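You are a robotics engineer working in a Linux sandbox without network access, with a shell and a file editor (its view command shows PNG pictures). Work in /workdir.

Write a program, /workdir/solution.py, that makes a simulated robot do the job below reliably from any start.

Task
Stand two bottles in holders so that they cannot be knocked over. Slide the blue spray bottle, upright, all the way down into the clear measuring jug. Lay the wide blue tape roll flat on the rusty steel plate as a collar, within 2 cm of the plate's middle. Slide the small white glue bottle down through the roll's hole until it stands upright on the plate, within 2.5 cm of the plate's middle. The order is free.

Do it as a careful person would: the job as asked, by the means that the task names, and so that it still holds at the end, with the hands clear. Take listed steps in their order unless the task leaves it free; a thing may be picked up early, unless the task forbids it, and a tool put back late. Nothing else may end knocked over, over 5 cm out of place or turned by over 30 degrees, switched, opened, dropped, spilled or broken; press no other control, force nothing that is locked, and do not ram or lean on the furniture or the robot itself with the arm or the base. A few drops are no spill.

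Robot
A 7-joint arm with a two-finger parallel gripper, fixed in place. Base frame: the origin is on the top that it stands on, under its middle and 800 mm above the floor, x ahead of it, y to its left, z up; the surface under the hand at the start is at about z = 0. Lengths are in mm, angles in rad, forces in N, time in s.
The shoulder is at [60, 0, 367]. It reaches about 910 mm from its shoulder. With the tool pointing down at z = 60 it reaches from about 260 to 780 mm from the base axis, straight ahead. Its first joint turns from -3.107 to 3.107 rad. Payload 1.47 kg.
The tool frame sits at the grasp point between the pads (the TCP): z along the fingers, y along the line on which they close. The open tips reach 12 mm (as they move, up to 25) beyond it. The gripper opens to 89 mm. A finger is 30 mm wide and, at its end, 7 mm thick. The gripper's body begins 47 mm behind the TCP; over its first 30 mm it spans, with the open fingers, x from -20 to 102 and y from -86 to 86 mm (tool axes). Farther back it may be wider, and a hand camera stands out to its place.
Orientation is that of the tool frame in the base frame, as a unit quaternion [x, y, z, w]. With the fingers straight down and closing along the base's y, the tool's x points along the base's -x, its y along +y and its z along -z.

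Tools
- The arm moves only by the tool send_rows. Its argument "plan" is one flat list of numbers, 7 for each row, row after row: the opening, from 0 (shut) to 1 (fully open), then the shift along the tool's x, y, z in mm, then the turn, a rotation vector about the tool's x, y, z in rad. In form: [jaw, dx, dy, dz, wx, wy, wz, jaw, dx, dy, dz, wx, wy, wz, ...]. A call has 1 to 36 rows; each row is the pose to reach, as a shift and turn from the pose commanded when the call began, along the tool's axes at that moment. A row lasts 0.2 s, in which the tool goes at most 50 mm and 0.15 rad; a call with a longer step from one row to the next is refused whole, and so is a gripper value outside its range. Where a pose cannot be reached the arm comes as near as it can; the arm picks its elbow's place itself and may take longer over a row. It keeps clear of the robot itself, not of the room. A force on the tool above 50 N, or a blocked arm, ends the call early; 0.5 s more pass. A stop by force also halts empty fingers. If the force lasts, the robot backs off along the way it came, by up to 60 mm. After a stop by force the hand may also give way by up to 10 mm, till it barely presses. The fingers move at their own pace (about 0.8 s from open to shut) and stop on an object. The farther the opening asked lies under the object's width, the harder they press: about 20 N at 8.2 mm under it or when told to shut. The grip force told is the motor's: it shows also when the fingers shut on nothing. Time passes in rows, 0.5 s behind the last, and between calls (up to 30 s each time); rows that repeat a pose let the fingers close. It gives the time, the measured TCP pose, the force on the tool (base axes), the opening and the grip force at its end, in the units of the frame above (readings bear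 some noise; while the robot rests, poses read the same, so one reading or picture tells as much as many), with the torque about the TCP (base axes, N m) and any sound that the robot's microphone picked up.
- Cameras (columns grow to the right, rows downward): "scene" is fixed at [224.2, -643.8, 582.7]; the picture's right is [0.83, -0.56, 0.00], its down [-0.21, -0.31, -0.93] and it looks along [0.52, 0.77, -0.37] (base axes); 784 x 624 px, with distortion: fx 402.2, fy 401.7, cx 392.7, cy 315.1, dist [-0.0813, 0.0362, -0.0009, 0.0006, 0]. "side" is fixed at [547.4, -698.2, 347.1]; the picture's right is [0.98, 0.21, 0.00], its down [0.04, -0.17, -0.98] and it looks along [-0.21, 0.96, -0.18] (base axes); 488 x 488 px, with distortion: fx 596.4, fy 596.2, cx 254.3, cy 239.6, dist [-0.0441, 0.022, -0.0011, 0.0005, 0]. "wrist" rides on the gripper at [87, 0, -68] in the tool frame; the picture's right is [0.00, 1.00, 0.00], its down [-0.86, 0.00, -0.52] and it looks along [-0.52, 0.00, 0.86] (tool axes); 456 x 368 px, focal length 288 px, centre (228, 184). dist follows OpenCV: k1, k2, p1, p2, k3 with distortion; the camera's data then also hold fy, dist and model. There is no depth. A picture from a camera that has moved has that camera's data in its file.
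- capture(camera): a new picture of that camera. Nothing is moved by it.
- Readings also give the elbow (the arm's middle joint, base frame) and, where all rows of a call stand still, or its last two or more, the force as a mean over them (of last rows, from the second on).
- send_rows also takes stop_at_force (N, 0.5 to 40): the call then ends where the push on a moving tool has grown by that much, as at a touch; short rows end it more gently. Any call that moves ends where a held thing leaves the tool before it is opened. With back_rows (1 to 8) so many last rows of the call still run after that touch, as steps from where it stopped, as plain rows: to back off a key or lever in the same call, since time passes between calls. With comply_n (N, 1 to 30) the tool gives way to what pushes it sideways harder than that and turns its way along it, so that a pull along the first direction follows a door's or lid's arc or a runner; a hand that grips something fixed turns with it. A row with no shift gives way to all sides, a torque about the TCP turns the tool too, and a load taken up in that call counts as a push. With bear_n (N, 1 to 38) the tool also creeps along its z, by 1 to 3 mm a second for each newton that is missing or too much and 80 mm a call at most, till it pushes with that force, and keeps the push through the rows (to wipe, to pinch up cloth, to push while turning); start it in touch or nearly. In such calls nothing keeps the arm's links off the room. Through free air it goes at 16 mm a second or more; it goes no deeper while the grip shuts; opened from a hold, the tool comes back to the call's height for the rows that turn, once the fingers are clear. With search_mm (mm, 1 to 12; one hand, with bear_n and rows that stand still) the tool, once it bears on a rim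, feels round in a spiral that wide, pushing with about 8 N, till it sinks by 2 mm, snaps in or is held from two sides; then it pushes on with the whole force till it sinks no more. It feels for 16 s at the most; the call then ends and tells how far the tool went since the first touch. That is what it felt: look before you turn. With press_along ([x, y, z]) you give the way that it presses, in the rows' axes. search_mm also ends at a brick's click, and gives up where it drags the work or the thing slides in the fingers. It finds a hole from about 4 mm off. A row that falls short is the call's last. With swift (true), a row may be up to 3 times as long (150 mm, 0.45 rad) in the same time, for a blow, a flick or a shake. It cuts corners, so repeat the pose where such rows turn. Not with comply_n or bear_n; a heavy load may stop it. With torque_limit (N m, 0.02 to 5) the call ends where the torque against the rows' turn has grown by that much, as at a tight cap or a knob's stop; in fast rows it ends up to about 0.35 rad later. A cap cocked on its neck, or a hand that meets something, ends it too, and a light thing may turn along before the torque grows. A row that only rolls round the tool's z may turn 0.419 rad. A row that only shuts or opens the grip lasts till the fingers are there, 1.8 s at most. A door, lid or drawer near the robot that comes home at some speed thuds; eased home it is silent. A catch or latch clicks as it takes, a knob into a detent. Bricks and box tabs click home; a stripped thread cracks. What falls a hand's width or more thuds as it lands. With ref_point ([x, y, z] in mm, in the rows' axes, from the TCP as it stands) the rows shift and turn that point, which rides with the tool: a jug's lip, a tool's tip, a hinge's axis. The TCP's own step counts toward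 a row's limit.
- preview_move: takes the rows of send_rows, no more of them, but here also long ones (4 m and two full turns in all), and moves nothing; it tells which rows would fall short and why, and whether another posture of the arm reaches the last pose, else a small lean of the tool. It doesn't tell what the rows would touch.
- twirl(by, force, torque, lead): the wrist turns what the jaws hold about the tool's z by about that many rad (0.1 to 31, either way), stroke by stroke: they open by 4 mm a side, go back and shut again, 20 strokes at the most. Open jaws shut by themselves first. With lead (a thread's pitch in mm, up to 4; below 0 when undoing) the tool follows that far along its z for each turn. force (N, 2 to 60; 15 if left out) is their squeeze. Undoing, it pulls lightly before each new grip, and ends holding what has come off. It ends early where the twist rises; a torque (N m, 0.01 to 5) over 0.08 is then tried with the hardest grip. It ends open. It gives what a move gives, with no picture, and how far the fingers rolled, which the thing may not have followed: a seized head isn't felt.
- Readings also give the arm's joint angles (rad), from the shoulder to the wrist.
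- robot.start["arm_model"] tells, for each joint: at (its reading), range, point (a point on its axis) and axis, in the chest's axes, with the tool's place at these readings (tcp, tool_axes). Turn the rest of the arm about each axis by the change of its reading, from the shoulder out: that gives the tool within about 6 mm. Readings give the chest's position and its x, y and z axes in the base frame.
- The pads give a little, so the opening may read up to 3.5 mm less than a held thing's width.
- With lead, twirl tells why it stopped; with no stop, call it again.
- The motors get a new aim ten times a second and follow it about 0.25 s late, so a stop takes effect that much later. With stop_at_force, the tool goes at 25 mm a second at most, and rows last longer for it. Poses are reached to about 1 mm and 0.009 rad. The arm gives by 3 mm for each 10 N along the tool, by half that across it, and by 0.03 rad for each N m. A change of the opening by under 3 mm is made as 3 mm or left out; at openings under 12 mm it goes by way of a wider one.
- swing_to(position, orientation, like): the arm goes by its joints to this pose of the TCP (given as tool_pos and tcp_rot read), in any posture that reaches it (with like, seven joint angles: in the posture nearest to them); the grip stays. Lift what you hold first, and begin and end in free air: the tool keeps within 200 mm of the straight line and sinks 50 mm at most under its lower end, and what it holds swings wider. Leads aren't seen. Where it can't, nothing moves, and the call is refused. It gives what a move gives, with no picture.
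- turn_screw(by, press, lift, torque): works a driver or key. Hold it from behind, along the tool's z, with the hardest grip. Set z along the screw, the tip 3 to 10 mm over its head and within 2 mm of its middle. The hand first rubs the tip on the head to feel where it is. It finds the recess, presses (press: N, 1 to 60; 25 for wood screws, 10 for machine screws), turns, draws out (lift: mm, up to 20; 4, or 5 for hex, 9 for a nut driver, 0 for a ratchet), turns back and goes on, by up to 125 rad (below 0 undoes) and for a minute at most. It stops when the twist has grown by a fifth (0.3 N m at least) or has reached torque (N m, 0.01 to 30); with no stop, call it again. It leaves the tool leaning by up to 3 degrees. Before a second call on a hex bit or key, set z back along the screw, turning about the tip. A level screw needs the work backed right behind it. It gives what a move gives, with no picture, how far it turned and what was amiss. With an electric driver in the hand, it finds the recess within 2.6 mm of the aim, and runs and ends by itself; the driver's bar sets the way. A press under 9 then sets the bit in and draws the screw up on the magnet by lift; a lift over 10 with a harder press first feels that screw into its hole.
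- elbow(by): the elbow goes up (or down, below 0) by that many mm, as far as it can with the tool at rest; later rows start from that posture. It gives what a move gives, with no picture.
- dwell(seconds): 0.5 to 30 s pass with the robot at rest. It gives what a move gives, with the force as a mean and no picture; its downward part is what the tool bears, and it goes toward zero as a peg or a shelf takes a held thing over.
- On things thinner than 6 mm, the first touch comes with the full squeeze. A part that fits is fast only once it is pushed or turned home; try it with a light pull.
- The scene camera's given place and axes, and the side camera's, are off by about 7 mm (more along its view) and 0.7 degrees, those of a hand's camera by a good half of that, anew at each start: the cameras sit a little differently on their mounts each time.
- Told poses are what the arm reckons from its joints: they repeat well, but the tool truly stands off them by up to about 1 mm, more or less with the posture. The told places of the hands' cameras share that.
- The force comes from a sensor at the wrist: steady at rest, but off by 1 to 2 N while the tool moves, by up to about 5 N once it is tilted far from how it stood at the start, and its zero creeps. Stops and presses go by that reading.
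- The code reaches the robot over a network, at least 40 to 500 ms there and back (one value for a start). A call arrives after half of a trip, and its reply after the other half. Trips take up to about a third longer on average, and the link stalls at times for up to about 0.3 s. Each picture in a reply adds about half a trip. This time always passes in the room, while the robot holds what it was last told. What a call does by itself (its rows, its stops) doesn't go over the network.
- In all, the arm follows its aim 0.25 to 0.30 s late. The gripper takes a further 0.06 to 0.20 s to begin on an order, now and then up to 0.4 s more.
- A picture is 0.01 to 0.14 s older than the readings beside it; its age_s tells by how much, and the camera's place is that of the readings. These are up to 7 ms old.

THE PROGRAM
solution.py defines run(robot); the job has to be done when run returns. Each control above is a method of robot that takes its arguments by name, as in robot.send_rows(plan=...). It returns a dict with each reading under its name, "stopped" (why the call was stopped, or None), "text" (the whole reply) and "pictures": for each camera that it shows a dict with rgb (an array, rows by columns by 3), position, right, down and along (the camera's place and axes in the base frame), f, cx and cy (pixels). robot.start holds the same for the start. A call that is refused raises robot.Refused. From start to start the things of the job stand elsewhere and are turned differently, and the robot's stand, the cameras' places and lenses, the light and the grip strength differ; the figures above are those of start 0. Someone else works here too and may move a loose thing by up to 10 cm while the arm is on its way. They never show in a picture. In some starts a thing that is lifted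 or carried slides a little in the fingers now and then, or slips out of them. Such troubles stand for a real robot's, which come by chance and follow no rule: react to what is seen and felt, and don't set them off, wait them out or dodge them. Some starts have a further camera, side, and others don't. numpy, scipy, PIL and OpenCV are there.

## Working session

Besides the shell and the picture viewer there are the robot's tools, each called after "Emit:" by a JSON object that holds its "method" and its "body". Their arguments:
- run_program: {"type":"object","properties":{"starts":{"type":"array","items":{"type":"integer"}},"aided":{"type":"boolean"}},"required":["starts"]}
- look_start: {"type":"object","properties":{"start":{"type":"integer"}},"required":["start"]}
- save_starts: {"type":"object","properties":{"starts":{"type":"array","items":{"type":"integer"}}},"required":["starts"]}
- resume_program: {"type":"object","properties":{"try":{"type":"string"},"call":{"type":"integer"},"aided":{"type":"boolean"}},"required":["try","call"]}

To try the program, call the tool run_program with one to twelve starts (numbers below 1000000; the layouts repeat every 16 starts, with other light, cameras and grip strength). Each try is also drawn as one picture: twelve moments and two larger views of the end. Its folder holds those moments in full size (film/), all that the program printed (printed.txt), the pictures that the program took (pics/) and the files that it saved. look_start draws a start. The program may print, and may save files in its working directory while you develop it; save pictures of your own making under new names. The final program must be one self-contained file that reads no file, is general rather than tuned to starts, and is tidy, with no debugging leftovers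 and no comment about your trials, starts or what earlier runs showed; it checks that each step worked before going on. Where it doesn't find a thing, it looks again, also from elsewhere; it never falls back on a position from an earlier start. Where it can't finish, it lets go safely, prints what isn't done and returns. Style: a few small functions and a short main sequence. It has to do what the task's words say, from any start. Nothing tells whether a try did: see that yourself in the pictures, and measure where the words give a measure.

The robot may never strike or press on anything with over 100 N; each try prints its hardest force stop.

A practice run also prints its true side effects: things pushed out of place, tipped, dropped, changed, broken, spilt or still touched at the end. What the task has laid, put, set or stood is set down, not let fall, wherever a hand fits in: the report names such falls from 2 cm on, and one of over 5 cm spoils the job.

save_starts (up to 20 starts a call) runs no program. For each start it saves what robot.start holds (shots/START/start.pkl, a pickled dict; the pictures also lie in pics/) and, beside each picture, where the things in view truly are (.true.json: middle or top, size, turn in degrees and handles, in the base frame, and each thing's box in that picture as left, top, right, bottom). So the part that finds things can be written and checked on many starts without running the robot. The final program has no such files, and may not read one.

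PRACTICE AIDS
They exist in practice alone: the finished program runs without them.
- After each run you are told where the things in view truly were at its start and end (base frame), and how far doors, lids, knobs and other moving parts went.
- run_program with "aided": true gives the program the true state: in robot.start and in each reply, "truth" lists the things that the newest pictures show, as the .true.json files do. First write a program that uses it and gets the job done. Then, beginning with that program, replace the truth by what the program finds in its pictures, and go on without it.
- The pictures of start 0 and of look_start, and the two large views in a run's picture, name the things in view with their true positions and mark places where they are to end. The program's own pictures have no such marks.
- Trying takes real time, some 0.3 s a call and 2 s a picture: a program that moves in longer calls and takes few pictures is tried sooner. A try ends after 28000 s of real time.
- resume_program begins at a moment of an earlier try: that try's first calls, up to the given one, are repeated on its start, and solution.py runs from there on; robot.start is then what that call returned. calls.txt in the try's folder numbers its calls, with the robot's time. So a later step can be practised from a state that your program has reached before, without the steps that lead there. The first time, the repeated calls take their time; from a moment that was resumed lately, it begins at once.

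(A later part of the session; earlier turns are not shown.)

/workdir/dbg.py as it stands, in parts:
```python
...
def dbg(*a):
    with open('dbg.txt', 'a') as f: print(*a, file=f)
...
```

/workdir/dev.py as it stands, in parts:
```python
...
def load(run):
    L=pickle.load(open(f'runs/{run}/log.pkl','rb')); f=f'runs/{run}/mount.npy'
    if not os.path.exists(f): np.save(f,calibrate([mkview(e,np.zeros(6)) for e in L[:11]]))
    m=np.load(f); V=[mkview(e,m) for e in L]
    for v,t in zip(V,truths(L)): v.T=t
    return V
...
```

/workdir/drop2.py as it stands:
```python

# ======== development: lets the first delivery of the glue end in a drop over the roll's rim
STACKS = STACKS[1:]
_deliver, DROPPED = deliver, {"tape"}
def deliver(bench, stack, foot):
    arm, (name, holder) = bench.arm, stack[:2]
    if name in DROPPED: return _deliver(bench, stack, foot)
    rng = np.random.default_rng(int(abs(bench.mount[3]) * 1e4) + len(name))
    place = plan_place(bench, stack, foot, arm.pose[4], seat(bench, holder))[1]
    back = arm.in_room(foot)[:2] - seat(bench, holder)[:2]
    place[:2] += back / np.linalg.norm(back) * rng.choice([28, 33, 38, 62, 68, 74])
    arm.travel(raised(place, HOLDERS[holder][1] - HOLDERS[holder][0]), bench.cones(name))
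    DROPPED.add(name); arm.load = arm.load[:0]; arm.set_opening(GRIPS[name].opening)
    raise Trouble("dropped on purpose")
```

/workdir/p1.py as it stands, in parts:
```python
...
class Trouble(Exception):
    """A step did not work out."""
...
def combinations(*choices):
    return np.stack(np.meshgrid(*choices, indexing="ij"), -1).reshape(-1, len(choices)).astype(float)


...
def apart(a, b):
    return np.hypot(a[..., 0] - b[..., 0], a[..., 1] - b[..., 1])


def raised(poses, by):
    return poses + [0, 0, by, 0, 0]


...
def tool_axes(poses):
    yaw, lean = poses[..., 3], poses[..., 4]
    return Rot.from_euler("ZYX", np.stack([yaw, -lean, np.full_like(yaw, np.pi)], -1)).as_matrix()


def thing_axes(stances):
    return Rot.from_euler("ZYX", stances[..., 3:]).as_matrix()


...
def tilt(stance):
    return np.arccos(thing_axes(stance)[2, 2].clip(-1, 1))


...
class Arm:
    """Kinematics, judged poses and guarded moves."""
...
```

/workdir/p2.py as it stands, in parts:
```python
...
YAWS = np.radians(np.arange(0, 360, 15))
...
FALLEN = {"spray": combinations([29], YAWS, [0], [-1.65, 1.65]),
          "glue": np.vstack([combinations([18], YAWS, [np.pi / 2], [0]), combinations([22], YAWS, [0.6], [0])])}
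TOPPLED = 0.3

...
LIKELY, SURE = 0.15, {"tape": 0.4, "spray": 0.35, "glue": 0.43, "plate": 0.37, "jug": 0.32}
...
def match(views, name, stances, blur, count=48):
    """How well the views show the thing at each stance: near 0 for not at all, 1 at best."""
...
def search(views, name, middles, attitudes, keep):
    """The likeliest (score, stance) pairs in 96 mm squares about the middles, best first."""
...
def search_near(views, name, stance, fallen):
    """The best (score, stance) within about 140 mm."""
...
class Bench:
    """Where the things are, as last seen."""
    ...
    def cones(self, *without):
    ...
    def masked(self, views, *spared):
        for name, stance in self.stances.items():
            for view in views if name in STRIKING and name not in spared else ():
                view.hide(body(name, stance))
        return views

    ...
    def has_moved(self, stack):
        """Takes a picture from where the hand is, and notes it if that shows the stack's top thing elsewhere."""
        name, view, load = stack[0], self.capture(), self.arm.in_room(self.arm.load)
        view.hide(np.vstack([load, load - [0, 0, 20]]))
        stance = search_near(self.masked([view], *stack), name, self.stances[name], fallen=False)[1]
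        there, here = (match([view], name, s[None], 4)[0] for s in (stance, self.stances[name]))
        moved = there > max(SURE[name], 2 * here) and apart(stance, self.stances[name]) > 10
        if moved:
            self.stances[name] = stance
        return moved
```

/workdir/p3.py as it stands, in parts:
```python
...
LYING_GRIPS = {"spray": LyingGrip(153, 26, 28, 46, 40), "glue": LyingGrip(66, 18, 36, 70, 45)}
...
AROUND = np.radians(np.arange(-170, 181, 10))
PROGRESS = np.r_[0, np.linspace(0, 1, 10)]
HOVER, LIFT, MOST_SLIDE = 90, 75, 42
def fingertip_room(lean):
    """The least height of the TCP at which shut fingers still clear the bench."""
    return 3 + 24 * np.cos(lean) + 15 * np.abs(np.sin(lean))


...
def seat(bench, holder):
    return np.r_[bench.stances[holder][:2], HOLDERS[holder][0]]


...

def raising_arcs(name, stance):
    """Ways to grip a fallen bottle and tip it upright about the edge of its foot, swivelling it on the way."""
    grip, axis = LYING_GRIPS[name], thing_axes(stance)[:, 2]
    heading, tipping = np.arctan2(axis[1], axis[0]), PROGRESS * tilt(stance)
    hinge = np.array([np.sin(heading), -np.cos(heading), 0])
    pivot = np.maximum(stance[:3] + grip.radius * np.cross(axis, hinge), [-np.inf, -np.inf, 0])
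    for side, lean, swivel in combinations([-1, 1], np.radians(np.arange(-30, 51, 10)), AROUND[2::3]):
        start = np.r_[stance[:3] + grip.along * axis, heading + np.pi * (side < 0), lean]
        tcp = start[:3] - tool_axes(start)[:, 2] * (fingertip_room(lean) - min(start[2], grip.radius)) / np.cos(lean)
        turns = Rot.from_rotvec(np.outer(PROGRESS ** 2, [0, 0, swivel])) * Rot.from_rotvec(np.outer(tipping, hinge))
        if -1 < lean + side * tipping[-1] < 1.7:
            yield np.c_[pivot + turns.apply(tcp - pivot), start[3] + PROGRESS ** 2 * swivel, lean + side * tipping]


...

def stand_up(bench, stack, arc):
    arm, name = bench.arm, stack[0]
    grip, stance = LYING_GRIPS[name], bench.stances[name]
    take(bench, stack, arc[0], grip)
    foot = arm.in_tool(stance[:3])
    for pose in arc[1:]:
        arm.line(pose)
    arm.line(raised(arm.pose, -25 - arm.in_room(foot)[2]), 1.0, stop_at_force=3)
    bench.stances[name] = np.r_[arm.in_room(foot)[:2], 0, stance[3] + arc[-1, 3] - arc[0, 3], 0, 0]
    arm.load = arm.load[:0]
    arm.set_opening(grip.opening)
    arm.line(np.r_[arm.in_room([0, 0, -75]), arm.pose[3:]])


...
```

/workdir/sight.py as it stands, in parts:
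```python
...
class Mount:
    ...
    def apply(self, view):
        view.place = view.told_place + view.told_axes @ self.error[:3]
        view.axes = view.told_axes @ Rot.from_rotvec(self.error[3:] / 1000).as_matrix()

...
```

View /workdir/runs/014_start16/film.png

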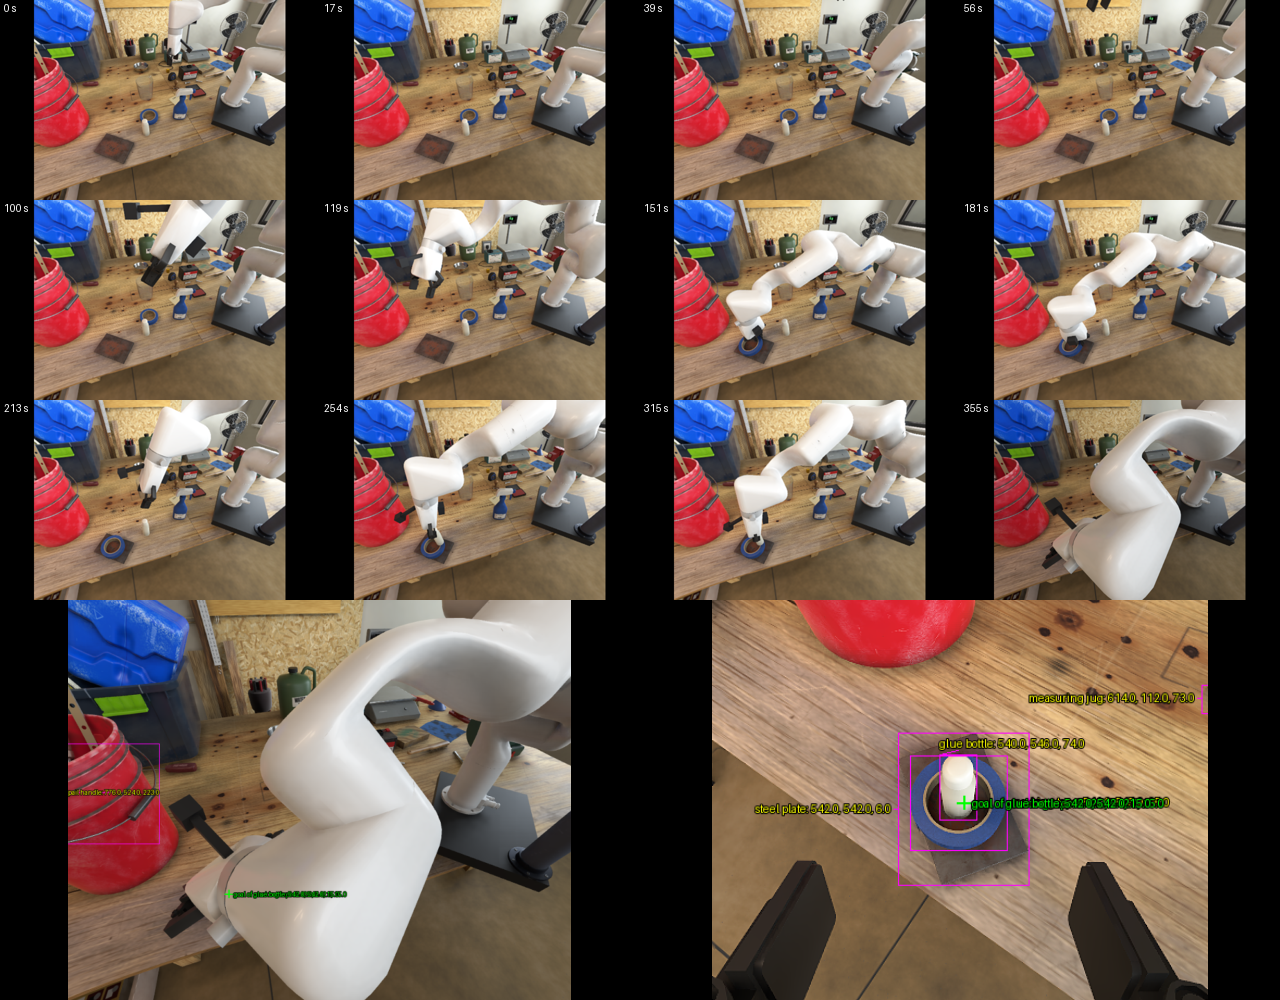

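```bash
cd /workdir && grep -v "^      " runs/014_start16/dbg.txt | grep -v "^route" | head -30 | cut -c1-220; cat sv.py
```

```text
survey [10] 34.4s [ 2.   -1.32 -2.97 -0.95  1.12 -7.95] {'pail': '', 'tape': array([0.6, 1.2, 0.1]), 'spray': array([-1. ,  0.4,  0.1]), 'glue': array([-0.7,  1.4,  0. ]), 'plate': array([0.6, 3. , 0. ]), 'jug': array([0
search_near [12] 0.2s tape 0.78 [485.22 291.86   0.03   0.     0.05  -0.01] err [-0.8  0.9  0. ]
search_near [14] 0.2s plate 0.49 [543.88 543.99   0.     0.17   0.     0.  ] err [1.9 2.  0. ]
plan_pick [14] 0.7s ('tape', 'plate') [531.58 295.48  27.03   1.65   0.  ]
search_near [15] 0.1s tape 0.71 [485.6  292.99   0.04   0.    -0.     0.01] err [-0.4  2.   0. ]
has_moved [15] 0.1s tape False [-0.8  0.9  0. ]
search_near [16] 0.1s tape 0.65 [485.47 293.12   0.03   0.    -0.     0.01] err [-0.5  2.1  0. ]
has_moved [16] 0.1s tape False [-0.8  0.9  0. ]
foot_of_held_roll [17] 0.0s [ 2.54 -1.22 -0.01] err [1.7 1.5 3.5]
search_near [18] 0.1s plate 0.32 [559.49 543.33   0.     0.21   0.     0.  ] err [17.5  1.3  0. ]
has_moved [18] 0.2s plate True [17.5  1.3  0. ]
foot_of_held_roll [19] 0.0s [ 0.38 -0.07 -0.  ] err [1.6 0.2 4. ]
search_near [20] 0.1s plate 0.26 [546.85 539.26   0.     0.2    0.     0.  ] err [ 4.8 -2.7  0. ]
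has_moved [20] 0.2s plate False [17.5  1.3  0. ]
lower [20] 0.0s True [ 0.16  0.6   3.57 -0.    0.  ]
search_near [22] 0.2s tape 0.76 [557.84 544.68  15.1    0.     0.01  -0.01] err [-0.2  1.7  3.1]
search_near [22] 0.2s plate 0.47 [542.31 543.87   0.     0.18   0.     0.  ] err [0.3 1.9 0. ]
plan_pick [22] 0.7s ('tape', 'plate') [520.99 516.33  42.1   -0.92   0.  ]
search_near [23] 0.1s tape 0.7 [559.49 542.77  11.71   0.     0.     0.  ] err [ 1.5 -0.2 -0.3]
has_moved [23] 0.1s tape False [-0.2  1.7  3.1]
search_near [24] 0.1s tape 0.65 [559.22 542.53  11.6    0.     0.    -0.  ] err [ 1.2 -0.5 -0.4]
has_moved [24] 0.1s tape False [-0.2  1.7  3.1]
foot_of_held_roll [25] 0.0s [1.44 1.15 0.01] err [ 2.1 -0.4  4.3]
search_near [26] 0.1s plate 0.33 [546.   539.39   0.     0.18   0.     0.  ] err [ 4.  -2.6  0. ]
has_moved [26] 0.2s plate False [0.3 1.9 0. ]
lower [26] 0.0s True [ 0.98  1.46  3.47 -0.   -0.01]
search_near [28] 0.2s tape 0.75 [540.49 546.79  14.32   0.     0.04  -0.  ] err [-0.5  1.8  2.3]
search_near [28] 0.2s plate 0.43 [542.8  544.12   0.     0.18   0.     0.  ] err [0.8 2.1 0. ]
search_near [30] 0.7s glue 0.57 [442.14 392.75   0.03   0.     0.     0.  ] err [-0.9  0.7  0. ]
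search_near [32] 0.2s tape 0.73 [540.39 546.64  12.42   0.     0.04  -0.01] err [-0.6  1.6  0.4]
from dev import *
ims=[]
for spec in sys.argv[2:]:
    r,idx=spec.split(':'); V=load(r)
    for i in idx.split(','):
        v=V[int(i)]; im=v.rgb[...,::-1].copy(); n=v.tag.split()[-1]; nxt=V[min(int(i)+1,len(V)-1)].e.get('belief',{})
        if n in nxt and os.environ.get('D'): draw(v,n,nxt[n],im)
        if os.environ.get('M'): im[np.isnan(v.layers[0][...,0]),0]=160
        cv2.putText(im,f'{r[4:]} {i} {v.tag}',(4,14),0,0.5,(0,255,255),1); ims.append(im)
c=int(sys.argv[1])
while len(ims)%c: ims.append(0*ims[0])
cv2.imwrite('v/a.png',np.vstack([np.hstack(ims[i:i+c]) for i in range(0,len(ims),c)]))
```

```bash
cd /workdir && export OMP_NUM_THREADS=1 OPENBLAS_NUM_THREADS=1 && D=1 M=1 python3 sv.py 3 014_start16:18,20,26 && grep -h "has_moved.*True" runs/012*/dbg.txt runs/013*/dbg.txt runs/014*/dbg.txt -B1 | cut -c1-150; grep -h -B1 "has_moved.* plate" runs/01[234]*/dbg.txt | grep search_near | cut -c1-150
```

```text
search_near [24] 0.1s tape 0.6 [422.4  139.48   0.36   0.     0.02   0.  ] err [-1.6  1.5  0.4]
has_moved [24] 0.1s tape True [-1.6  1.5  0.4]
--
search_near [38] 0.1s tape 0.48 [765.91 184.62   1.77   0.    -0.04  -0.01] err [0.9 2.6 1.8]
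has_moved [38] 0.1s tape True [0.9 2.6 1.8]
--
search_near [18] 0.1s plate 0.32 [559.49 543.33   0.     0.21   0.     0.  ] err [17.5  1.3  0. ]
has_moved [18] 0.2s plate True [17.5  1.3  0. ]
--
search_near [15] 0.1s tape 0.72 [823.16 100.14   0.14   0.    -0.02  -0.03] err [1.2 1.1 0.1]
has_moved [15] 0.1s tape True [1.2 1.1 0.1]
search_near [45] 0.2s plate 0.37 [473.03 355.54   0.     0.64   0.     0.  ] err [-1.  -0.5  0. ]
search_near [32] 0.1s plate 0.43 [755.16 231.85   0.     2.35   0.     0.  ] err [ 21.2 116.9   0. ]
search_near [27] 0.1s plate 0.33 [563.43 649.89   0.     2.25   0.     0.  ] err [38.4 -6.1  0. ]
search_near [33] 0.1s plate 0.33 [540.92 196.45   0.     0.87   0.     0.  ] err [ 1.9 -1.5  0. ]
search_near [27] 0.1s plate 0.23 [500.71 535.59   0.     1.19   0.     0.  ] err [-38.3 -16.4   0. ]
search_near [33] 0.1s plate 0.42 [599.11 477.44   0.     0.5    0.     0.  ] err [0.1 2.4 0. ]
search_near [33] 0.1s plate 0.4 [547.5  472.67   0.     2.29   0.     0.  ] err [-1.5  0.7  0. ]
search_near [36] 0.1s plate 0.46 [518.5  426.47   0.     2.16   0.     0.  ] err [-1.5  0.5  0. ]
search_near [45] 0.2s plate 0.28 [558.7  543.25   0.     0.16   0.     0.  ] err [16.7  1.2  0. ]
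search_near [52] 0.2s plate 0.32 [594.42 442.31   0.     1.98   0.     0.  ] err [-1.6  1.3  0. ]
search_near [45] 0.1s plate 0.19 [636.91 664.17   0.     2.11   0.     0.  ] err [-12.1  91.2   0. ]
search_near [58] 0.1s plate 0.19 [509.78 691.76   0.     2.36   0.     0.  ] err [-78.2  43.8   0. ]
search_near [18] 0.1s plate 0.32 [559.49 543.33   0.     0.21   0.     0.  ] err [17.5  1.3  0. ]
search_near [20] 0.1s plate 0.26 [546.85 539.26   0.     0.2    0.     0.  ] err [ 4.8 -2.7  0. ]
search_near [26] 0.1s plate 0.33 [546.   539.39   0.     0.18   0.     0.  ] err [ 4.  -2.6  0. ]
search_near [18] 0.2s plate 0.26 [556.14 457.52   0.     0.4    0.     0.  ] err [-39.9  16.5   0. ]
search_near [23] 0.1s plate 0.28 [472.06 355.26   0.     0.63   0.     0.  ] err [-1.9 -0.7  0. ]
search_near [18] 0.2s plate 0.28 [648.12 573.28   0.     2.34   0.     0.  ] err [-0.9  0.3  0. ]
search_near [18] 0.1s plate 0.19 [600.65 666.78   0.     0.34   0.     0.  ] err [12.6 18.8  0. ]
search_near [18] 0.1s plate 0.29 [731.54 112.25   0.     2.19   0.     0.  ] err [-2.5 -2.8  0. ]
```

View /workdir/v/a.png

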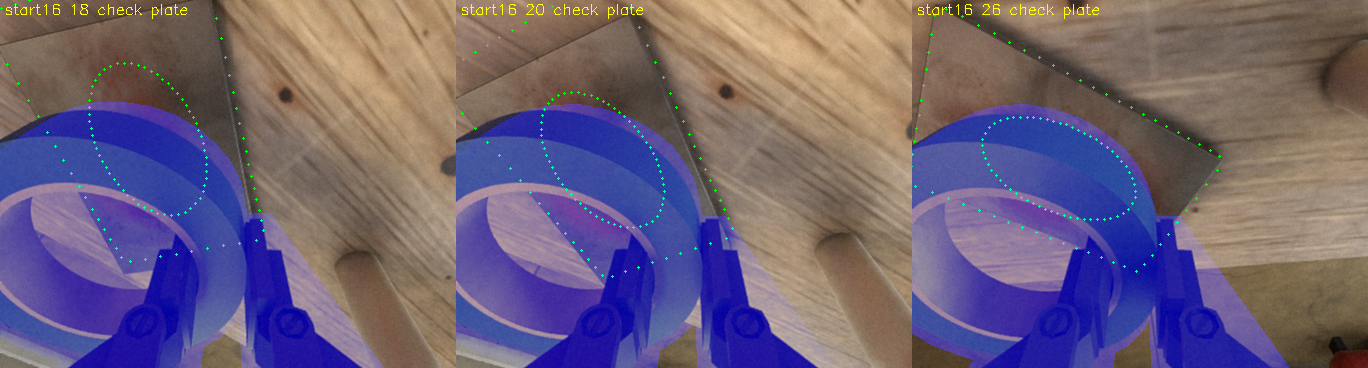

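```bash
cd /workdir && grep -H -B1 "has_moved.*True" runs/00[7-9]*/dbg.txt runs/01*/dbg.txt | grep search_near | cut -c1-170; echo; echo "unflagged with score above 0.3 and far:"; python3 - <<'EOF'
import glob,re
import numpy as np
for f in sorted(glob.glob('runs/01[1-4]*/dbg.txt')):
    L=[l for l in open(f) if not l.startswith('   ')]
    for a,b in zip(L,L[1:]):
        if b.startswith('has_moved') and 'False' in b and a.startswith('search_near'):
            m=re.match(r'search_near \[(\d+)\] \S+ (\w+) (\S+) \[(.*?)\] err \[(.*?)\]',a); n=re.search(r'False \[(.*?)\]',b)
            if not m or not n: continue
            e=np.array(m[5].split(),float); e0=np.array(n[1].split(),float)
            if np.hypot(*(e-e0)[:2])>10 and (float(m[3])>0.3 or np.hypot(*e0[:2])>10): print(f,m[1],m[2],m[3],e,e0)
EOF
```

```text
runs/008_start5/dbg.txt-search_near [35] 0.0s glue 0.32 [ 424.99 -114.21   -8.06    0.      0.      0.  ] err [-139.   -33.2   -8.1]
runs/008_start6/dbg.txt-search_near [30] 0.1s tape 0.64 [208.08 -25.17  -0.45   0.    -0.01  -0.01] err [ 1.1  0.8 -0.4]
runs/008_start8/dbg.txt-search_near [24] 0.1s tape 0.48 [472.44 265.37  -4.84   0.     0.02  -0.06] err [-0.6  0.4 -4.8]
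runs/008_start8/dbg.txt-search_near [32] 0.1s plate 0.34 [ 85.48 589.39   0.     2.35   0.     0.  ] err [-648.5  474.4    0. ]
runs/009_start0/dbg.txt-search_near [39] 0.2s spray 0.37 [175.98 231.08  29.36   1.44   0.     1.57] err [-120.1   18.2   44.4]
runs/009_start0/dbg.txt-search_near [92] 0.2s spray 0.29 [139.27 199.66  29.8    1.62   0.     1.57] err [-119.2   -5.3   43.8]
runs/009_start4/dbg.txt-search_near [51] 0.1s tape 0.48 [834.23 318.05   0.74   0.     0.08   0.01] err [-1.8  1.   0.7]
runs/011_start0/dbg.txt-search_near [33] 0.2s plate 0.32 [540.24 538.5    0.     0.16   0.     0.  ] err [-1.8 -3.5  0. ]
runs/011_start0/dbg.txt-search_near [49] 0.0s glue 0.6 [466.77 415.64  16.85   5.39   1.6    0.  ] err [-43.2  51.6  23.9]
runs/011_start0/dbg.txt-search_near [55] 0.1s glue 0.62 [466.48 416.03  16.99   5.4    1.61   0.  ] err [-43.5  52.   24. ]
runs/011_start0/dbg.txt-search_near [61] 0.0s glue 0.6 [466.42 416.1   17.02   5.4    1.61   0.  ] err [-43.6  52.1  24. ]
runs/011_start0/dbg.txt-search_near [67] 0.0s glue 0.62 [466.62 415.89  16.75   5.4    1.6    0.  ] err [-43.4  51.9  23.7]
runs/011_start0/dbg.txt-search_near [73] 0.1s glue 0.62 [466.11 416.29  16.97   5.4    1.61   0.  ] err [-43.9  52.3  24. ]
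runs/011_start0/dbg.txt-search_near [79] 0.1s glue 0.62 [466.42 415.87  16.93   5.4    1.6    0.  ] err [-43.6  51.9  23.9]
runs/011_start0/dbg.txt-search_near [85] 0.0s glue 0.6 [466.79 415.87  16.93   5.4    1.6    0.  ] err [-43.2  51.9  23.9]
runs/011_start1/dbg.txt-search_near [36] 0.1s tape 0.71 [820.07 266.88   0.09   0.     0.02  -0.03] err [ 0.1 -0.1  0.1]
runs/012_start24/dbg.txt-search_near [24] 0.1s tape 0.6 [422.4  139.48   0.36   0.     0.02   0.  ] err [-1.6  1.5  0.4]
runs/013_start17/dbg.txt-search_near [38] 0.1s tape 0.48 [765.91 184.62   1.77   0.    -0.04  -0.01] err [0.9 2.6 1.8]
runs/014_start16/dbg.txt-search_near [18] 0.1s plate 0.32 [559.49 543.33   0.     0.21   0.     0.  ] err [17.5  1.3  0. ]
runs/014_start19/dbg.txt-search_near [15] 0.1s tape 0.72 [823.16 100.14   0.14   0.    -0.02  -0.03] err [1.2 1.1 0.1]

unflagged with score above 0.3 and far:
runs/011_start0/dbg.txt 16 spray 0.38 [99.  53.4  1.5] [-0.5 -0.9  0.1]
runs/011_start0/dbg.txt 22 spray 0.36 [102.1  49.    2.3] [ 0.6 -1.   0.1]
runs/011_start4/dbg.txt 21 spray 0.36 [ 14.  -19.2  16.5] [ 67.  -89.7  43. ]
runs/011_start4/dbg.txt 33 spray 0.39 [ 14.9 -22.1  17.3] [ 62.8 -91.9  45.3]
runs/011_start4/dbg.txt 45 spray 0.37 [ 13.6 -22.2  17. ] [ 60.4 -93.9  45.4]
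runs/011_start4/dbg.txt 66 plate 0.35 [126.7  68.7   0. ] [-1.7 -0.4  0. ]
runs/011_start4/dbg.txt 119 spray 0.39 [ 11.7 -23.7  16.8] [  50.3 -100.4   43.7]
runs/011_start7/dbg.txt 28 spray 0.36 [-96.6  65.3   0.5] [ 0.4 -0.2  0. ]
runs/011_start7/dbg.txt 53 glue 0.47 [ 6.6 68.4 22.5] [ 6.6 57.3 22.6]
runs/012_start24/dbg.txt 32 plate 0.43 [ 21.2 116.9   0. ] [ 0.5 -0.2  0. ]
runs/012_start27/dbg.txt 27 plate 0.33 [38.4 -6.1  0. ] [-2.  -1.3  0. ]
runs/012_start42/dbg.txt 47 glue 0.31 [-17.5 100.6   0.6] [1.5 2.3 0. ]
runs/013_start16/dbg.txt 65 glue 0.52 [-19.2 -64.6  10.2] [-14.1 -52.4   6.5]
runs/013_start16/dbg.txt 78 glue 0.17 [ -4.8 -28.4  10.9] [ -8.6 -38.3  12.3]
runs/014_start16/dbg.txt 20 plate 0.26 [ 4.8 -2.7  0. ] [17.5  1.3  0. ]
runs/014_start19/dbg.txt 40 glue 0.59 [-50.2  41.1  20.2] [-41.9  34.7  18.7]
runs/014_start19/dbg.txt 41 glue 0.45 [-53.4  44.   21.6] [-41.9  34.7  18.7]
runs/014_start24/dbg.txt 32 glue 0.37 [ 26.8 -65.8  26.5] [ 28.3 -54.6  26.2]
```

```bash
cd /workdir && python3 - <<'EOF'
p2 = open('p2.py').read()
p2 = p2.replace('''        stance = search_near(self.masked([view], *stack), name, self.stances[name], fallen=False)[1]
''', '''        score, stance = search_near(self.masked([view], *stack), name, self.stances[name], fallen=False)
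''')
p2 = p2.replace('''        moved = there > max(SURE[name], 2 * here) and apart(stance, self.stances[name]) > 10
''', '''        moved = min(score, there) > SURE[name] and there > 2 * here and apart(stance, self.stances[name]) > 10
''')
p2 = p2.replace('''          "glue": np.vstack([combinations([18], YAWS, [np.pi / 2], [0]), combinations([22], YAWS, [0.6], [0])])}
''', '''          "glue": np.vstack([combinations([z], YAWS, [pitch], [0]) for z, pitch in ((18, np.pi / 2), (24, 0.9))]
                            + [[37, 0, 0, 0]])}
''')
open('p2.py', 'w').write(p2)
p3 = open('p3.py').read()
a, b = p3.index('def raising_arcs'), p3.index('def stand_up')
p3 = p3[:a] + '''def raising_arcs(name, stance, share):
    """Ways to grip a fallen bottle and tip it up by a share of its tilt, about the edge of its foot, with a swivel."""
    grip, axis = LYING_GRIPS[name], thing_axes(stance)[:, 2]
    heading, tipping = np.arctan2(axis[1], axis[0]), PROGRESS * tilt(stance) * share
    hinge = np.array([np.sin(heading), -np.cos(heading), 0])
    pivot = np.maximum(stance[:3] + grip.radius * np.cross(axis, hinge), [-np.inf, -np.inf, 0])
    for side, lean, swivel in combinations([-1, 1], np.radians(np.arange(-30, 51, 10)), AROUND[2::3]):
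        start = np.r_[stance[:3] + grip.along * axis, heading + np.pi * (side < 0), lean]
        tcp = start[:3] - tool_axes(start)[:, 2] * (fingertip_room(lean) - min(start[2], grip.radius)) / np.cos(lean)
        turns = Rot.from_rotvec(np.outer(PROGRESS ** 2, [0, 0, swivel])) * Rot.from_rotvec(np.outer(tipping, hinge))
        if -1 < lean + side * tipping[-1] < 1.7:
            yield np.c_[pivot + turns.apply(tcp - pivot), start[3] + PROGRESS ** 2 * swivel, lean + side * tipping]


def plan_raising(bench, stack):
    """The easiest such arc. The light bottle is lifted back to its first place; still lying, if it is too far out."""
    name, stance = stack[0], bench.stances[stack[0]]
    lift, shift = (55, bench.homes[name][:2] - stance[:2]) if name == "glue" else (4, [0, 0])
    beneath = [other for other in stack[1:] if other != "jug" and apart(stance, bench.stances[other]) < 110]
    for share in (1, 0) if name == "glue" else (1,):
        arcs = np.array(list(raising_arcs(name, stance, share)))
        arcs[:, 1:, :3] += np.c_[np.outer(PROGRESS[1:], shift), np.full(len(PROGRESS) - 1, lift)]
        poses = np.hstack([raised(arcs[:, :1], HOVER), arcs[:, ::2], raised(arcs[:, -1:], -lift), raised(arcs[:, -1:], 40)])
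        cost = bench.arm.cost(np.vstack(poses), bench.cones(name, "plate", *beneath), LYING_GRIPS[name].opening)
        cost = cost.reshape(len(arcs), -1).max(1) + np.ptp(arcs[..., 3], axis=1) + np.abs(arcs[:, 0, 4])
        if cost.min() < 100:
            return arcs[cost.argmin()]
    raise Trouble("it lies out of reach")


''' + p3[b:]
open('p3.py', 'w').write(p3)
EOF
cat > c10.py <<'EOF'
from dev import *
import pickle, solution as S
from solution import *
class R: start = pickle.load(open('shots/1/start.pkl','rb'))
b = Bench(Arm(R))
b.stances = {"pail": np.array([901,585,0,0,0,0.]), "tape": np.array([598,442,12,0,0,0.]), "plate": np.array([596,441,0,2,0,0.]), "jug": np.array([648,34,0,0,0,0.]), "spray": np.array([648,34,4,0,0,0.])}
b.homes["glue"] = np.array([327,233,0,0,0,0.])
np.set_printoptions(suppress=True, precision=2, linewidth=200)
for st in ([663,484,16,.66,1.6,0],[600,460,25,4,1.1,0],[590,425,25,1,1.1,0],[500,380,18,2,1.57,0],[500,380,18,-1,1.57,0],[420,300,18,3.7,1.57,0]):
    b.stances["glue"] = np.array(st,float)
    try:
        a = plan_raising(b, ("glue","tape","plate")); print(st, a[0], a[1], a[-1])
    except Trouble as t: print(st, t)
EOF
cat p1.py p2.py p3.py > solution.py; python3 c10.py
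```

```text
[663, 484, 16, 0.66, 1.6, 0] [700.2  512.87  29.92   0.66   0.87] [700.2  512.87  84.92   0.66   0.87] [344.56 276.77  84.92   1.18   0.87]
[600, 460, 25, 4, 1.1, 0] [560.26 413.99  66.18   0.86   0.17] [560.26 413.99 121.18   0.86   0.17] [339.39 247.34 136.82   0.86  -0.93]
[590, 425, 25, 1, 1.1, 0] [620.71 472.83  66.18   1.     0.17] [620.71 472.83 121.18   1.     0.17] [344.67 214.17 133.29   2.05   1.27]
[500, 380, 18, 2, 1.57, 0] [469.34 446.99  31.34   2.    -0.52] [469.34 446.99  86.34   2.    -0.52] [340.01 204.57 128.68   2.     1.05]
[500, 380, 18, -1, 1.57, 0] [541.57 315.26  31.08   2.14   0.7 ] [541.57 315.26  86.08   2.14   0.7 ] [310.25 259.09 131.94   2.14  -0.87]
[420, 300, 18, 3.7, 1.57, 0] [362.34 263.98  29.29  -2.58  -0.17] [362.34 263.98  84.29  -2.58  -0.17] [351.79 248.48 122.99  -2.58   1.4 ]
```

```bash
cd /workdir && python3 - <<'EOF'
s=open('drop2.py').read()
s=s.replace("rng.choice([28, 33, 38, 62, 68, 74])","(rng.choice([28, 33, 38, 62, 68, 74]) if abs(seat(bench, holder)[1] - 441) < 8 else rng.uniform(28, 75))")
open('drop2.py','w').write(s)
EOF
cat p1.py p2.py p3.py drop2.py dbg.py > solution.py && python3 -c "import solution"
```

```text
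(no output)
```

Emit:
{"method": "run_program", "body": {"starts": [16,20,17,23,27,41], "aided": true}}

```text
start 16: the program ran to its end; ended at 481 s after 288 calls; force stops 0; side effects: glue bottle was let fall 4 cm into its place; picture: runs/015_start16/film.png
truly, at the start (base frame, mm): spray bottle middle [315.0, 193.0, 112.0], turned 27.0 degrees; measuring jug middle [614.0, 112.0, 73.0], turned -85.0 degrees; masking tape middle [486.0, 291.0, 13.0], turned -53.0 degrees; steel plate middle [542.0, 542.0, 6.0], turned -170.0 degrees; glue bottle middle [443.0, 392.0, 62.0], turned 155.0 degrees; spray bottle trigger middle [287.0, 179.0, 180.0], turned to -0.0 degrees (shut 0.0, open 20.0); rubber stamp middle [453.0, -71.0, 39.0], turned -157.0 degrees; lot card middle [385.0, 39.0, 1.0], turned -118.0 degrees; tape measure middle [530.0, -177.0, 33.0], turned -115.0 degrees; ink pad middle [297.0, -113.0, 8.0], turned -135.0 degrees; bolt middle [385.0, -187.0, 9.0], turned -130.0 degrees; motorcycle battery middle [417.0, -276.0, 61.0], turned -135.0 degrees; bolt middle [301.0, -258.0, 9.0], turned -165.0 degrees; yellow charging connector middle [614.0, -274.0, 17.0], turned -135.0 degrees
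truly, at the end (base frame, mm): spray bottle middle [315.0, 193.0, 112.0], turned 27.0 degrees; measuring jug middle [614.0, 112.0, 73.0], turned -85.0 degrees; masking tape middle [545.0, 543.0, 25.0], turned 63.0 degrees; steel plate middle [542.0, 542.0, 6.0], turned -170.0 degrees; glue bottle middle [543.0, 542.0, 74.0], turned -124.0 degrees; pail handle middle [776.0, 524.0, 223.0], turned to -0.0 degrees (shut 0.0, open 237.0); perforated steel strip middle [927.0, 500.0, 227.0], turned -138.0 degrees; red pail middle [901.0, 585.0, 180.0], turned -135.0 degrees; spray bottle trigger middle [287.0, 179.0, 180.0], turned to -0.0 degrees (shut 0.0, open 20.0); bit brace middle [950.0, 585.0, 163.0], turned -13.0 degrees
truly, parts that move: spray bottle trigger turns from 0 (shut) to 20 (open) degrees: -0 at the start, -0 to -0 on the way, -0 at the end; pail handle turns from 0 (shut) to 237 (open) degrees: -0 at the start, -0 to -0 on the way, -0 at the end
tape: it has been moved
glue: dropped on purpose
glue: it slipped out of the fingers
glue: it slipped out of the fingers
Done.

start 20: the program ran to its end; ended at 257 s after 143 calls; force stops 0; side effects: none; picture: runs/015_start20/film.png
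truly, at the start (base frame, mm): spray bottle middle [218.0, 179.0, 112.0], turned -152.0 degrees; measuring jug middle [675.0, 99.0, 73.0], turned -70.0 degrees; masking tape middle [808.0, 361.0, 13.0], turned -7.0 degrees; steel plate middle [649.0, 573.0, 6.0], turned -46.0 degrees; glue bottle middle [469.0, 564.0, 62.0], turned 140.0 degrees; spray bottle trigger middle [245.0, 194.0, 180.0], turned to -0.0 degrees (shut 0.0, open 20.0); lot card middle [385.0, 110.0, 1.0], turned -118.0 degrees
truly, at the end (base frame, mm): spray bottle middle [218.0, 179.0, 112.0], turned -152.0 degrees; measuring jug middle [675.0, 99.0, 73.0], turned -70.0 degrees; masking tape middle [876.0, 393.0, 13.0], turned -9.0 degrees; steel plate middle [649.0, 573.0, 6.0], turned -46.0 degrees; glue bottle middle [469.0, 564.0, 62.0], turned 140.0 degrees; pail handle middle [776.0, 595.0, 223.0], turned to -0.0 degrees (shut 0.0, open 237.0)
truly, parts that move: spray bottle trigger turns from 0 (shut) to 20 (open) degrees: -0 at the start, -0 to -0 on the way, -0 at the end; pail handle turns from 0 (shut) to 237 (open) degrees: -0 at the start, -0 to -0 on the way, -0 at the end; front green latch turns from 0 (shut) to 180 (open) degrees: -0 at the start, -0 to -0 on the way, -0 at the end
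tape: it has been moved
Not done: tape to plate (it is out of reach)
Not done: glue to tape (it is out of reach)

start 17: the program ran to its end; ended at 392 s after 254 calls; force stops 0; side effects: none; picture: runs/015_start17/film.png
truly, at the start (base frame, mm): spray bottle middle [246.0, 149.0, 112.0], turned -9.0 degrees; measuring jug middle [648.0, 34.0, 73.0], turned -79.0 degrees; masking tape middle [821.0, 203.0, 13.0], turned 11.0 degrees; steel plate middle [596.0, 441.0, 6.0], turned 113.0 degrees; glue bottle middle [327.0, 233.0, 62.0], turned -125.0 degrees; tape measure middle [530.0, -177.0, 33.0], turned -115.0 degrees; rubber stamp middle [453.0, -71.0, 39.0], turned -157.0 degrees; motorcycle battery middle [417.0, -276.0, 61.0], turned -135.0 degrees; bolt middle [385.0, -187.0, 9.0], turned -130.0 degrees; yellow charging connector middle [614.0, -274.0, 17.0], turned -135.0 degrees; bolt middle [301.0, -258.0, 9.0], turned -165.0 degrees; lot card middle [385.0, 39.0, 1.0], turned -118.0 degrees; ink pad middle [297.0, -113.0, 8.0], turned -135.0 degrees; charging lead middle [688.0, -378.0, 5.0]; sanding block middle [513.0, -456.0, 15.0], turned -85.0 degrees; spray bottle trigger middle [216.0, 154.0, 180.0], turned to -0.0 degrees (shut 0.0, open 20.0)
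truly, at the end (base frame, mm): spray bottle middle [246.0, 149.0, 112.0], turned -9.0 degrees; measuring jug middle [648.0, 34.0, 73.0], turned -79.0 degrees; masking tape middle [591.0, 445.0, 25.0], turned 53.0 degrees; steel plate middle [596.0, 441.0, 6.0], turned 113.0 degrees; glue bottle middle [589.0, 446.0, 74.0], turned -166.0 degrees; pail handle middle [776.0, 524.0, 223.0], turned to -0.0 degrees (shut 0.0, open 237.0); perforated steel strip middle [927.0, 500.0, 227.0], turned -138.0 degrees; red pail middle [901.0, 585.0, 180.0], turned -135.0 degrees; bit brace middle [950.0, 585.0, 163.0], turned -13.0 degrees; flat file middle [1002.0, 530.0, 198.0], turned -137.0 degrees
truly, parts that move: spray bottle trigger turns from 0 (shut) to 20 (open) degrees: -0 at the start, -0 to -0 on the way, -0 at the end; pail handle turns from 0 (shut) to 237 (open) degrees: -0 at the start, -0 to -0 on the way, -0 at the end; front green latch turns from 0 (shut) to 180 (open) degrees: -0 at the start, -0 to -0 on the way, -0 at the end
tape: it slipped out of the fingers
tape: it has been moved
glue: dropped on purpose
Done.

start 23: the program ran to its end; ended at 383 s after 227 calls; force stops 0; side effects: none; picture: runs/015_start23/film.png
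truly, at the start (base frame, mm): spray bottle middle [351.0, 308.0, 112.0], turned -155.0 degrees; measuring jug middle [620.0, 41.0, 73.0], turned 133.0 degrees; masking tape middle [672.0, 321.0, 13.0], turned -1.0 degrees; steel plate middle [588.0, 648.0, 6.0], turned 41.0 degrees; glue bottle middle [336.0, 467.0, 62.0], turned 42.0 degrees; spray bottle trigger middle [379.0, 321.0, 180.0], turned to -0.0 degrees (shut 0.0, open 20.0); lot card middle [421.0, 74.0, 1.0], turned -118.0 degrees
truly, at the end (base frame, mm): spray bottle middle [351.0, 308.0, 112.0], turned -155.0 degrees; measuring jug middle [620.0, 41.0, 73.0], turned 133.0 degrees; masking tape middle [589.0, 646.0, 25.0], turned -84.0 degrees; steel plate middle [588.0, 648.0, 6.0], turned 41.0 degrees; glue bottle middle [590.0, 648.0, 74.0], turned -116.0 degrees; spray bottle trigger middle [379.0, 321.0, 180.0], turned to -0.0 degrees (shut 0.0, open 20.0); pail handle middle [811.0, 559.0, 223.0], turned to -0.0 degrees (shut 0.0, open 237.0)
truly, parts that move: spray bottle trigger turns from 0 (shut) to 20 (open) degrees: -0 at the start, -0 to -0 on the way, -0 at the end; pail handle turns from 0 (shut) to 237 (open) degrees: -0 at the start, -0 to -0 on the way, -0 at the end
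glue: dropped on purpose
Done.

start 27: the program ran to its end; ended at 433 s after 219 calls; force stops 0; side effects: white bottle tipped; white bottle on the floor; white bottle was dropped, not set down; picture: runs/015_start27/film.png
truly, at the start (base frame, mm): spray bottle middle [209.0, 299.0, 112.0], turned 93.0 degrees; measuring jug middle [413.0, 114.0, 73.0], turned -5.0 degrees; masking tape middle [671.0, 180.0, 13.0], turned -133.0 degrees; steel plate middle [525.0, 656.0, 6.0], turned 40.0 degrees; glue bottle middle [414.0, 315.0, 62.0], turned 1.0 degrees; spray bottle trigger middle [211.0, 269.0, 180.0], turned to -0.0 degrees (shut 0.0, open 20.0); pail handle middle [634.0, 453.0, 223.0], turned to -0.0 degrees (shut 0.0, open 237.0)
truly, at the end (base frame, mm): spray bottle middle [209.0, 299.0, 112.0], turned 93.0 degrees; measuring jug middle [413.0, 114.0, 73.0], turned -5.0 degrees; masking tape middle [526.0, 660.0, 25.0], turned -12.0 degrees; steel plate middle [525.0, 656.0, 6.0], turned 40.0 degrees; glue bottle middle [89.0, 859.0, -782.0], turned 39.0 degrees; pail handle middle [634.0, 453.0, 223.0], turned to -0.0 degrees (shut 0.0, open 237.0); perforated steel strip middle [786.0, 429.0, 227.0], turned -137.0 degrees; red pail middle [759.0, 514.0, 180.0], turned -135.0 degrees; screw jack middle [733.0, 429.0, 122.0], turned -135.0 degrees; spray bottle trigger middle [211.0, 269.0, 180.0], turned to -0.0 degrees (shut 0.0, open 20.0); bit brace middle [808.0, 514.0, 163.0], turned -13.0 degrees; flat file middle [861.0, 459.0, 198.0], turned -137.0 degrees; hand auger middle [748.0, 501.0, 25.0], turned -134.0 degrees
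truly, parts that move: spray bottle trigger turns from 0 (shut) to 20 (open) degrees: -0 at the start, -0 to -0 on the way, -0 at the end; pail handle turns from 0 (shut) to 237 (open) degrees: -0 at the start, -0 to -0 on the way, -0 at the end; charger fan turns from 0 (shut) to 360 (open) degrees: -0 at the start, -0 to -0 on the way, -0 at the end; charger power key slides from 0 (shut) to 2 (open) mm: -0 at the start, -0 to -0 on the way, -0 at the end; shop scale tare button slides from 0 (shut) to 2 (open) mm: -0 at the start, -0 to -0 on the way, -0 at the end; charge needle turns from 0 (shut) to 100 (open) degrees: 0 at the start, 0 to 0 on the way, 0 at the end
glue: dropped on purpose
Not done: glue to tape (it lies out of reach)

start 41: the program ran to its end; ended at 369 s after 235 calls; force stops 0; side effects: none; picture: runs/015_start41/film.png
truly, at the start (base frame, mm): spray bottle middle [217.0, 179.0, 112.0], turned -73.0 degrees; measuring jug middle [636.0, 119.0, 73.0], turned 73.0 degrees; masking tape middle [706.0, 396.0, 13.0], turned 22.0 degrees; steel plate middle [539.0, 552.0, 6.0], turned 157.0 degrees; glue bottle middle [484.0, 327.0, 62.0], turned -53.0 degrees; spray bottle trigger middle [208.0, 209.0, 180.0], turned to -0.0 degrees (shut 0.0, open 20.0); rubber stamp middle [453.0, -71.0, 39.0], turned -157.0 degrees; lot card middle [385.0, 39.0, 1.0], turned -118.0 degrees; ink pad middle [297.0, -113.0, 8.0], turned -135.0 degrees; tape measure middle [530.0, -177.0, 33.0], turned -115.0 degrees; bolt middle [385.0, -187.0, 9.0], turned -130.0 degrees; motorcycle battery middle [417.0, -276.0, 61.0], turned -135.0 degrees
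truly, at the end (base frame, mm): spray bottle middle [217.0, 179.0, 112.0], turned -73.0 degrees; measuring jug middle [636.0, 119.0, 73.0], turned 73.0 degrees; masking tape middle [539.0, 553.0, 25.0], turned 77.0 degrees; steel plate middle [539.0, 552.0, 6.0], turned 157.0 degrees; glue bottle middle [538.0, 553.0, 74.0], turned -155.0 degrees; pail handle middle [776.0, 524.0, 223.0], turned to -0.0 degrees (shut 0.0, open 237.0); perforated steel strip middle [927.0, 500.0, 227.0], turned -137.0 degrees; red pail middle [901.0, 585.0, 180.0], turned -135.0 degrees; bit brace middle [950.0, 585.0, 163.0], turned -13.0 degrees; flat file middle [1002.0, 530.0, 198.0], turned -137.0 degrees; spray bottle trigger middle [208.0, 209.0, 180.0], turned to -0.0 degrees (shut 0.0, open 20.0)
truly, parts that move: spray bottle trigger turns from 0 (shut) to 20 (open) degrees: -0 at the start, -0 to -0 on the way, -0 at the end; pail handle turns from 0 (shut) to 237 (open) degrees: -0 at the start, -0 to -0 on the way, -0 at the end
glue: dropped on purpose
glue: it has been moved
Done.
```

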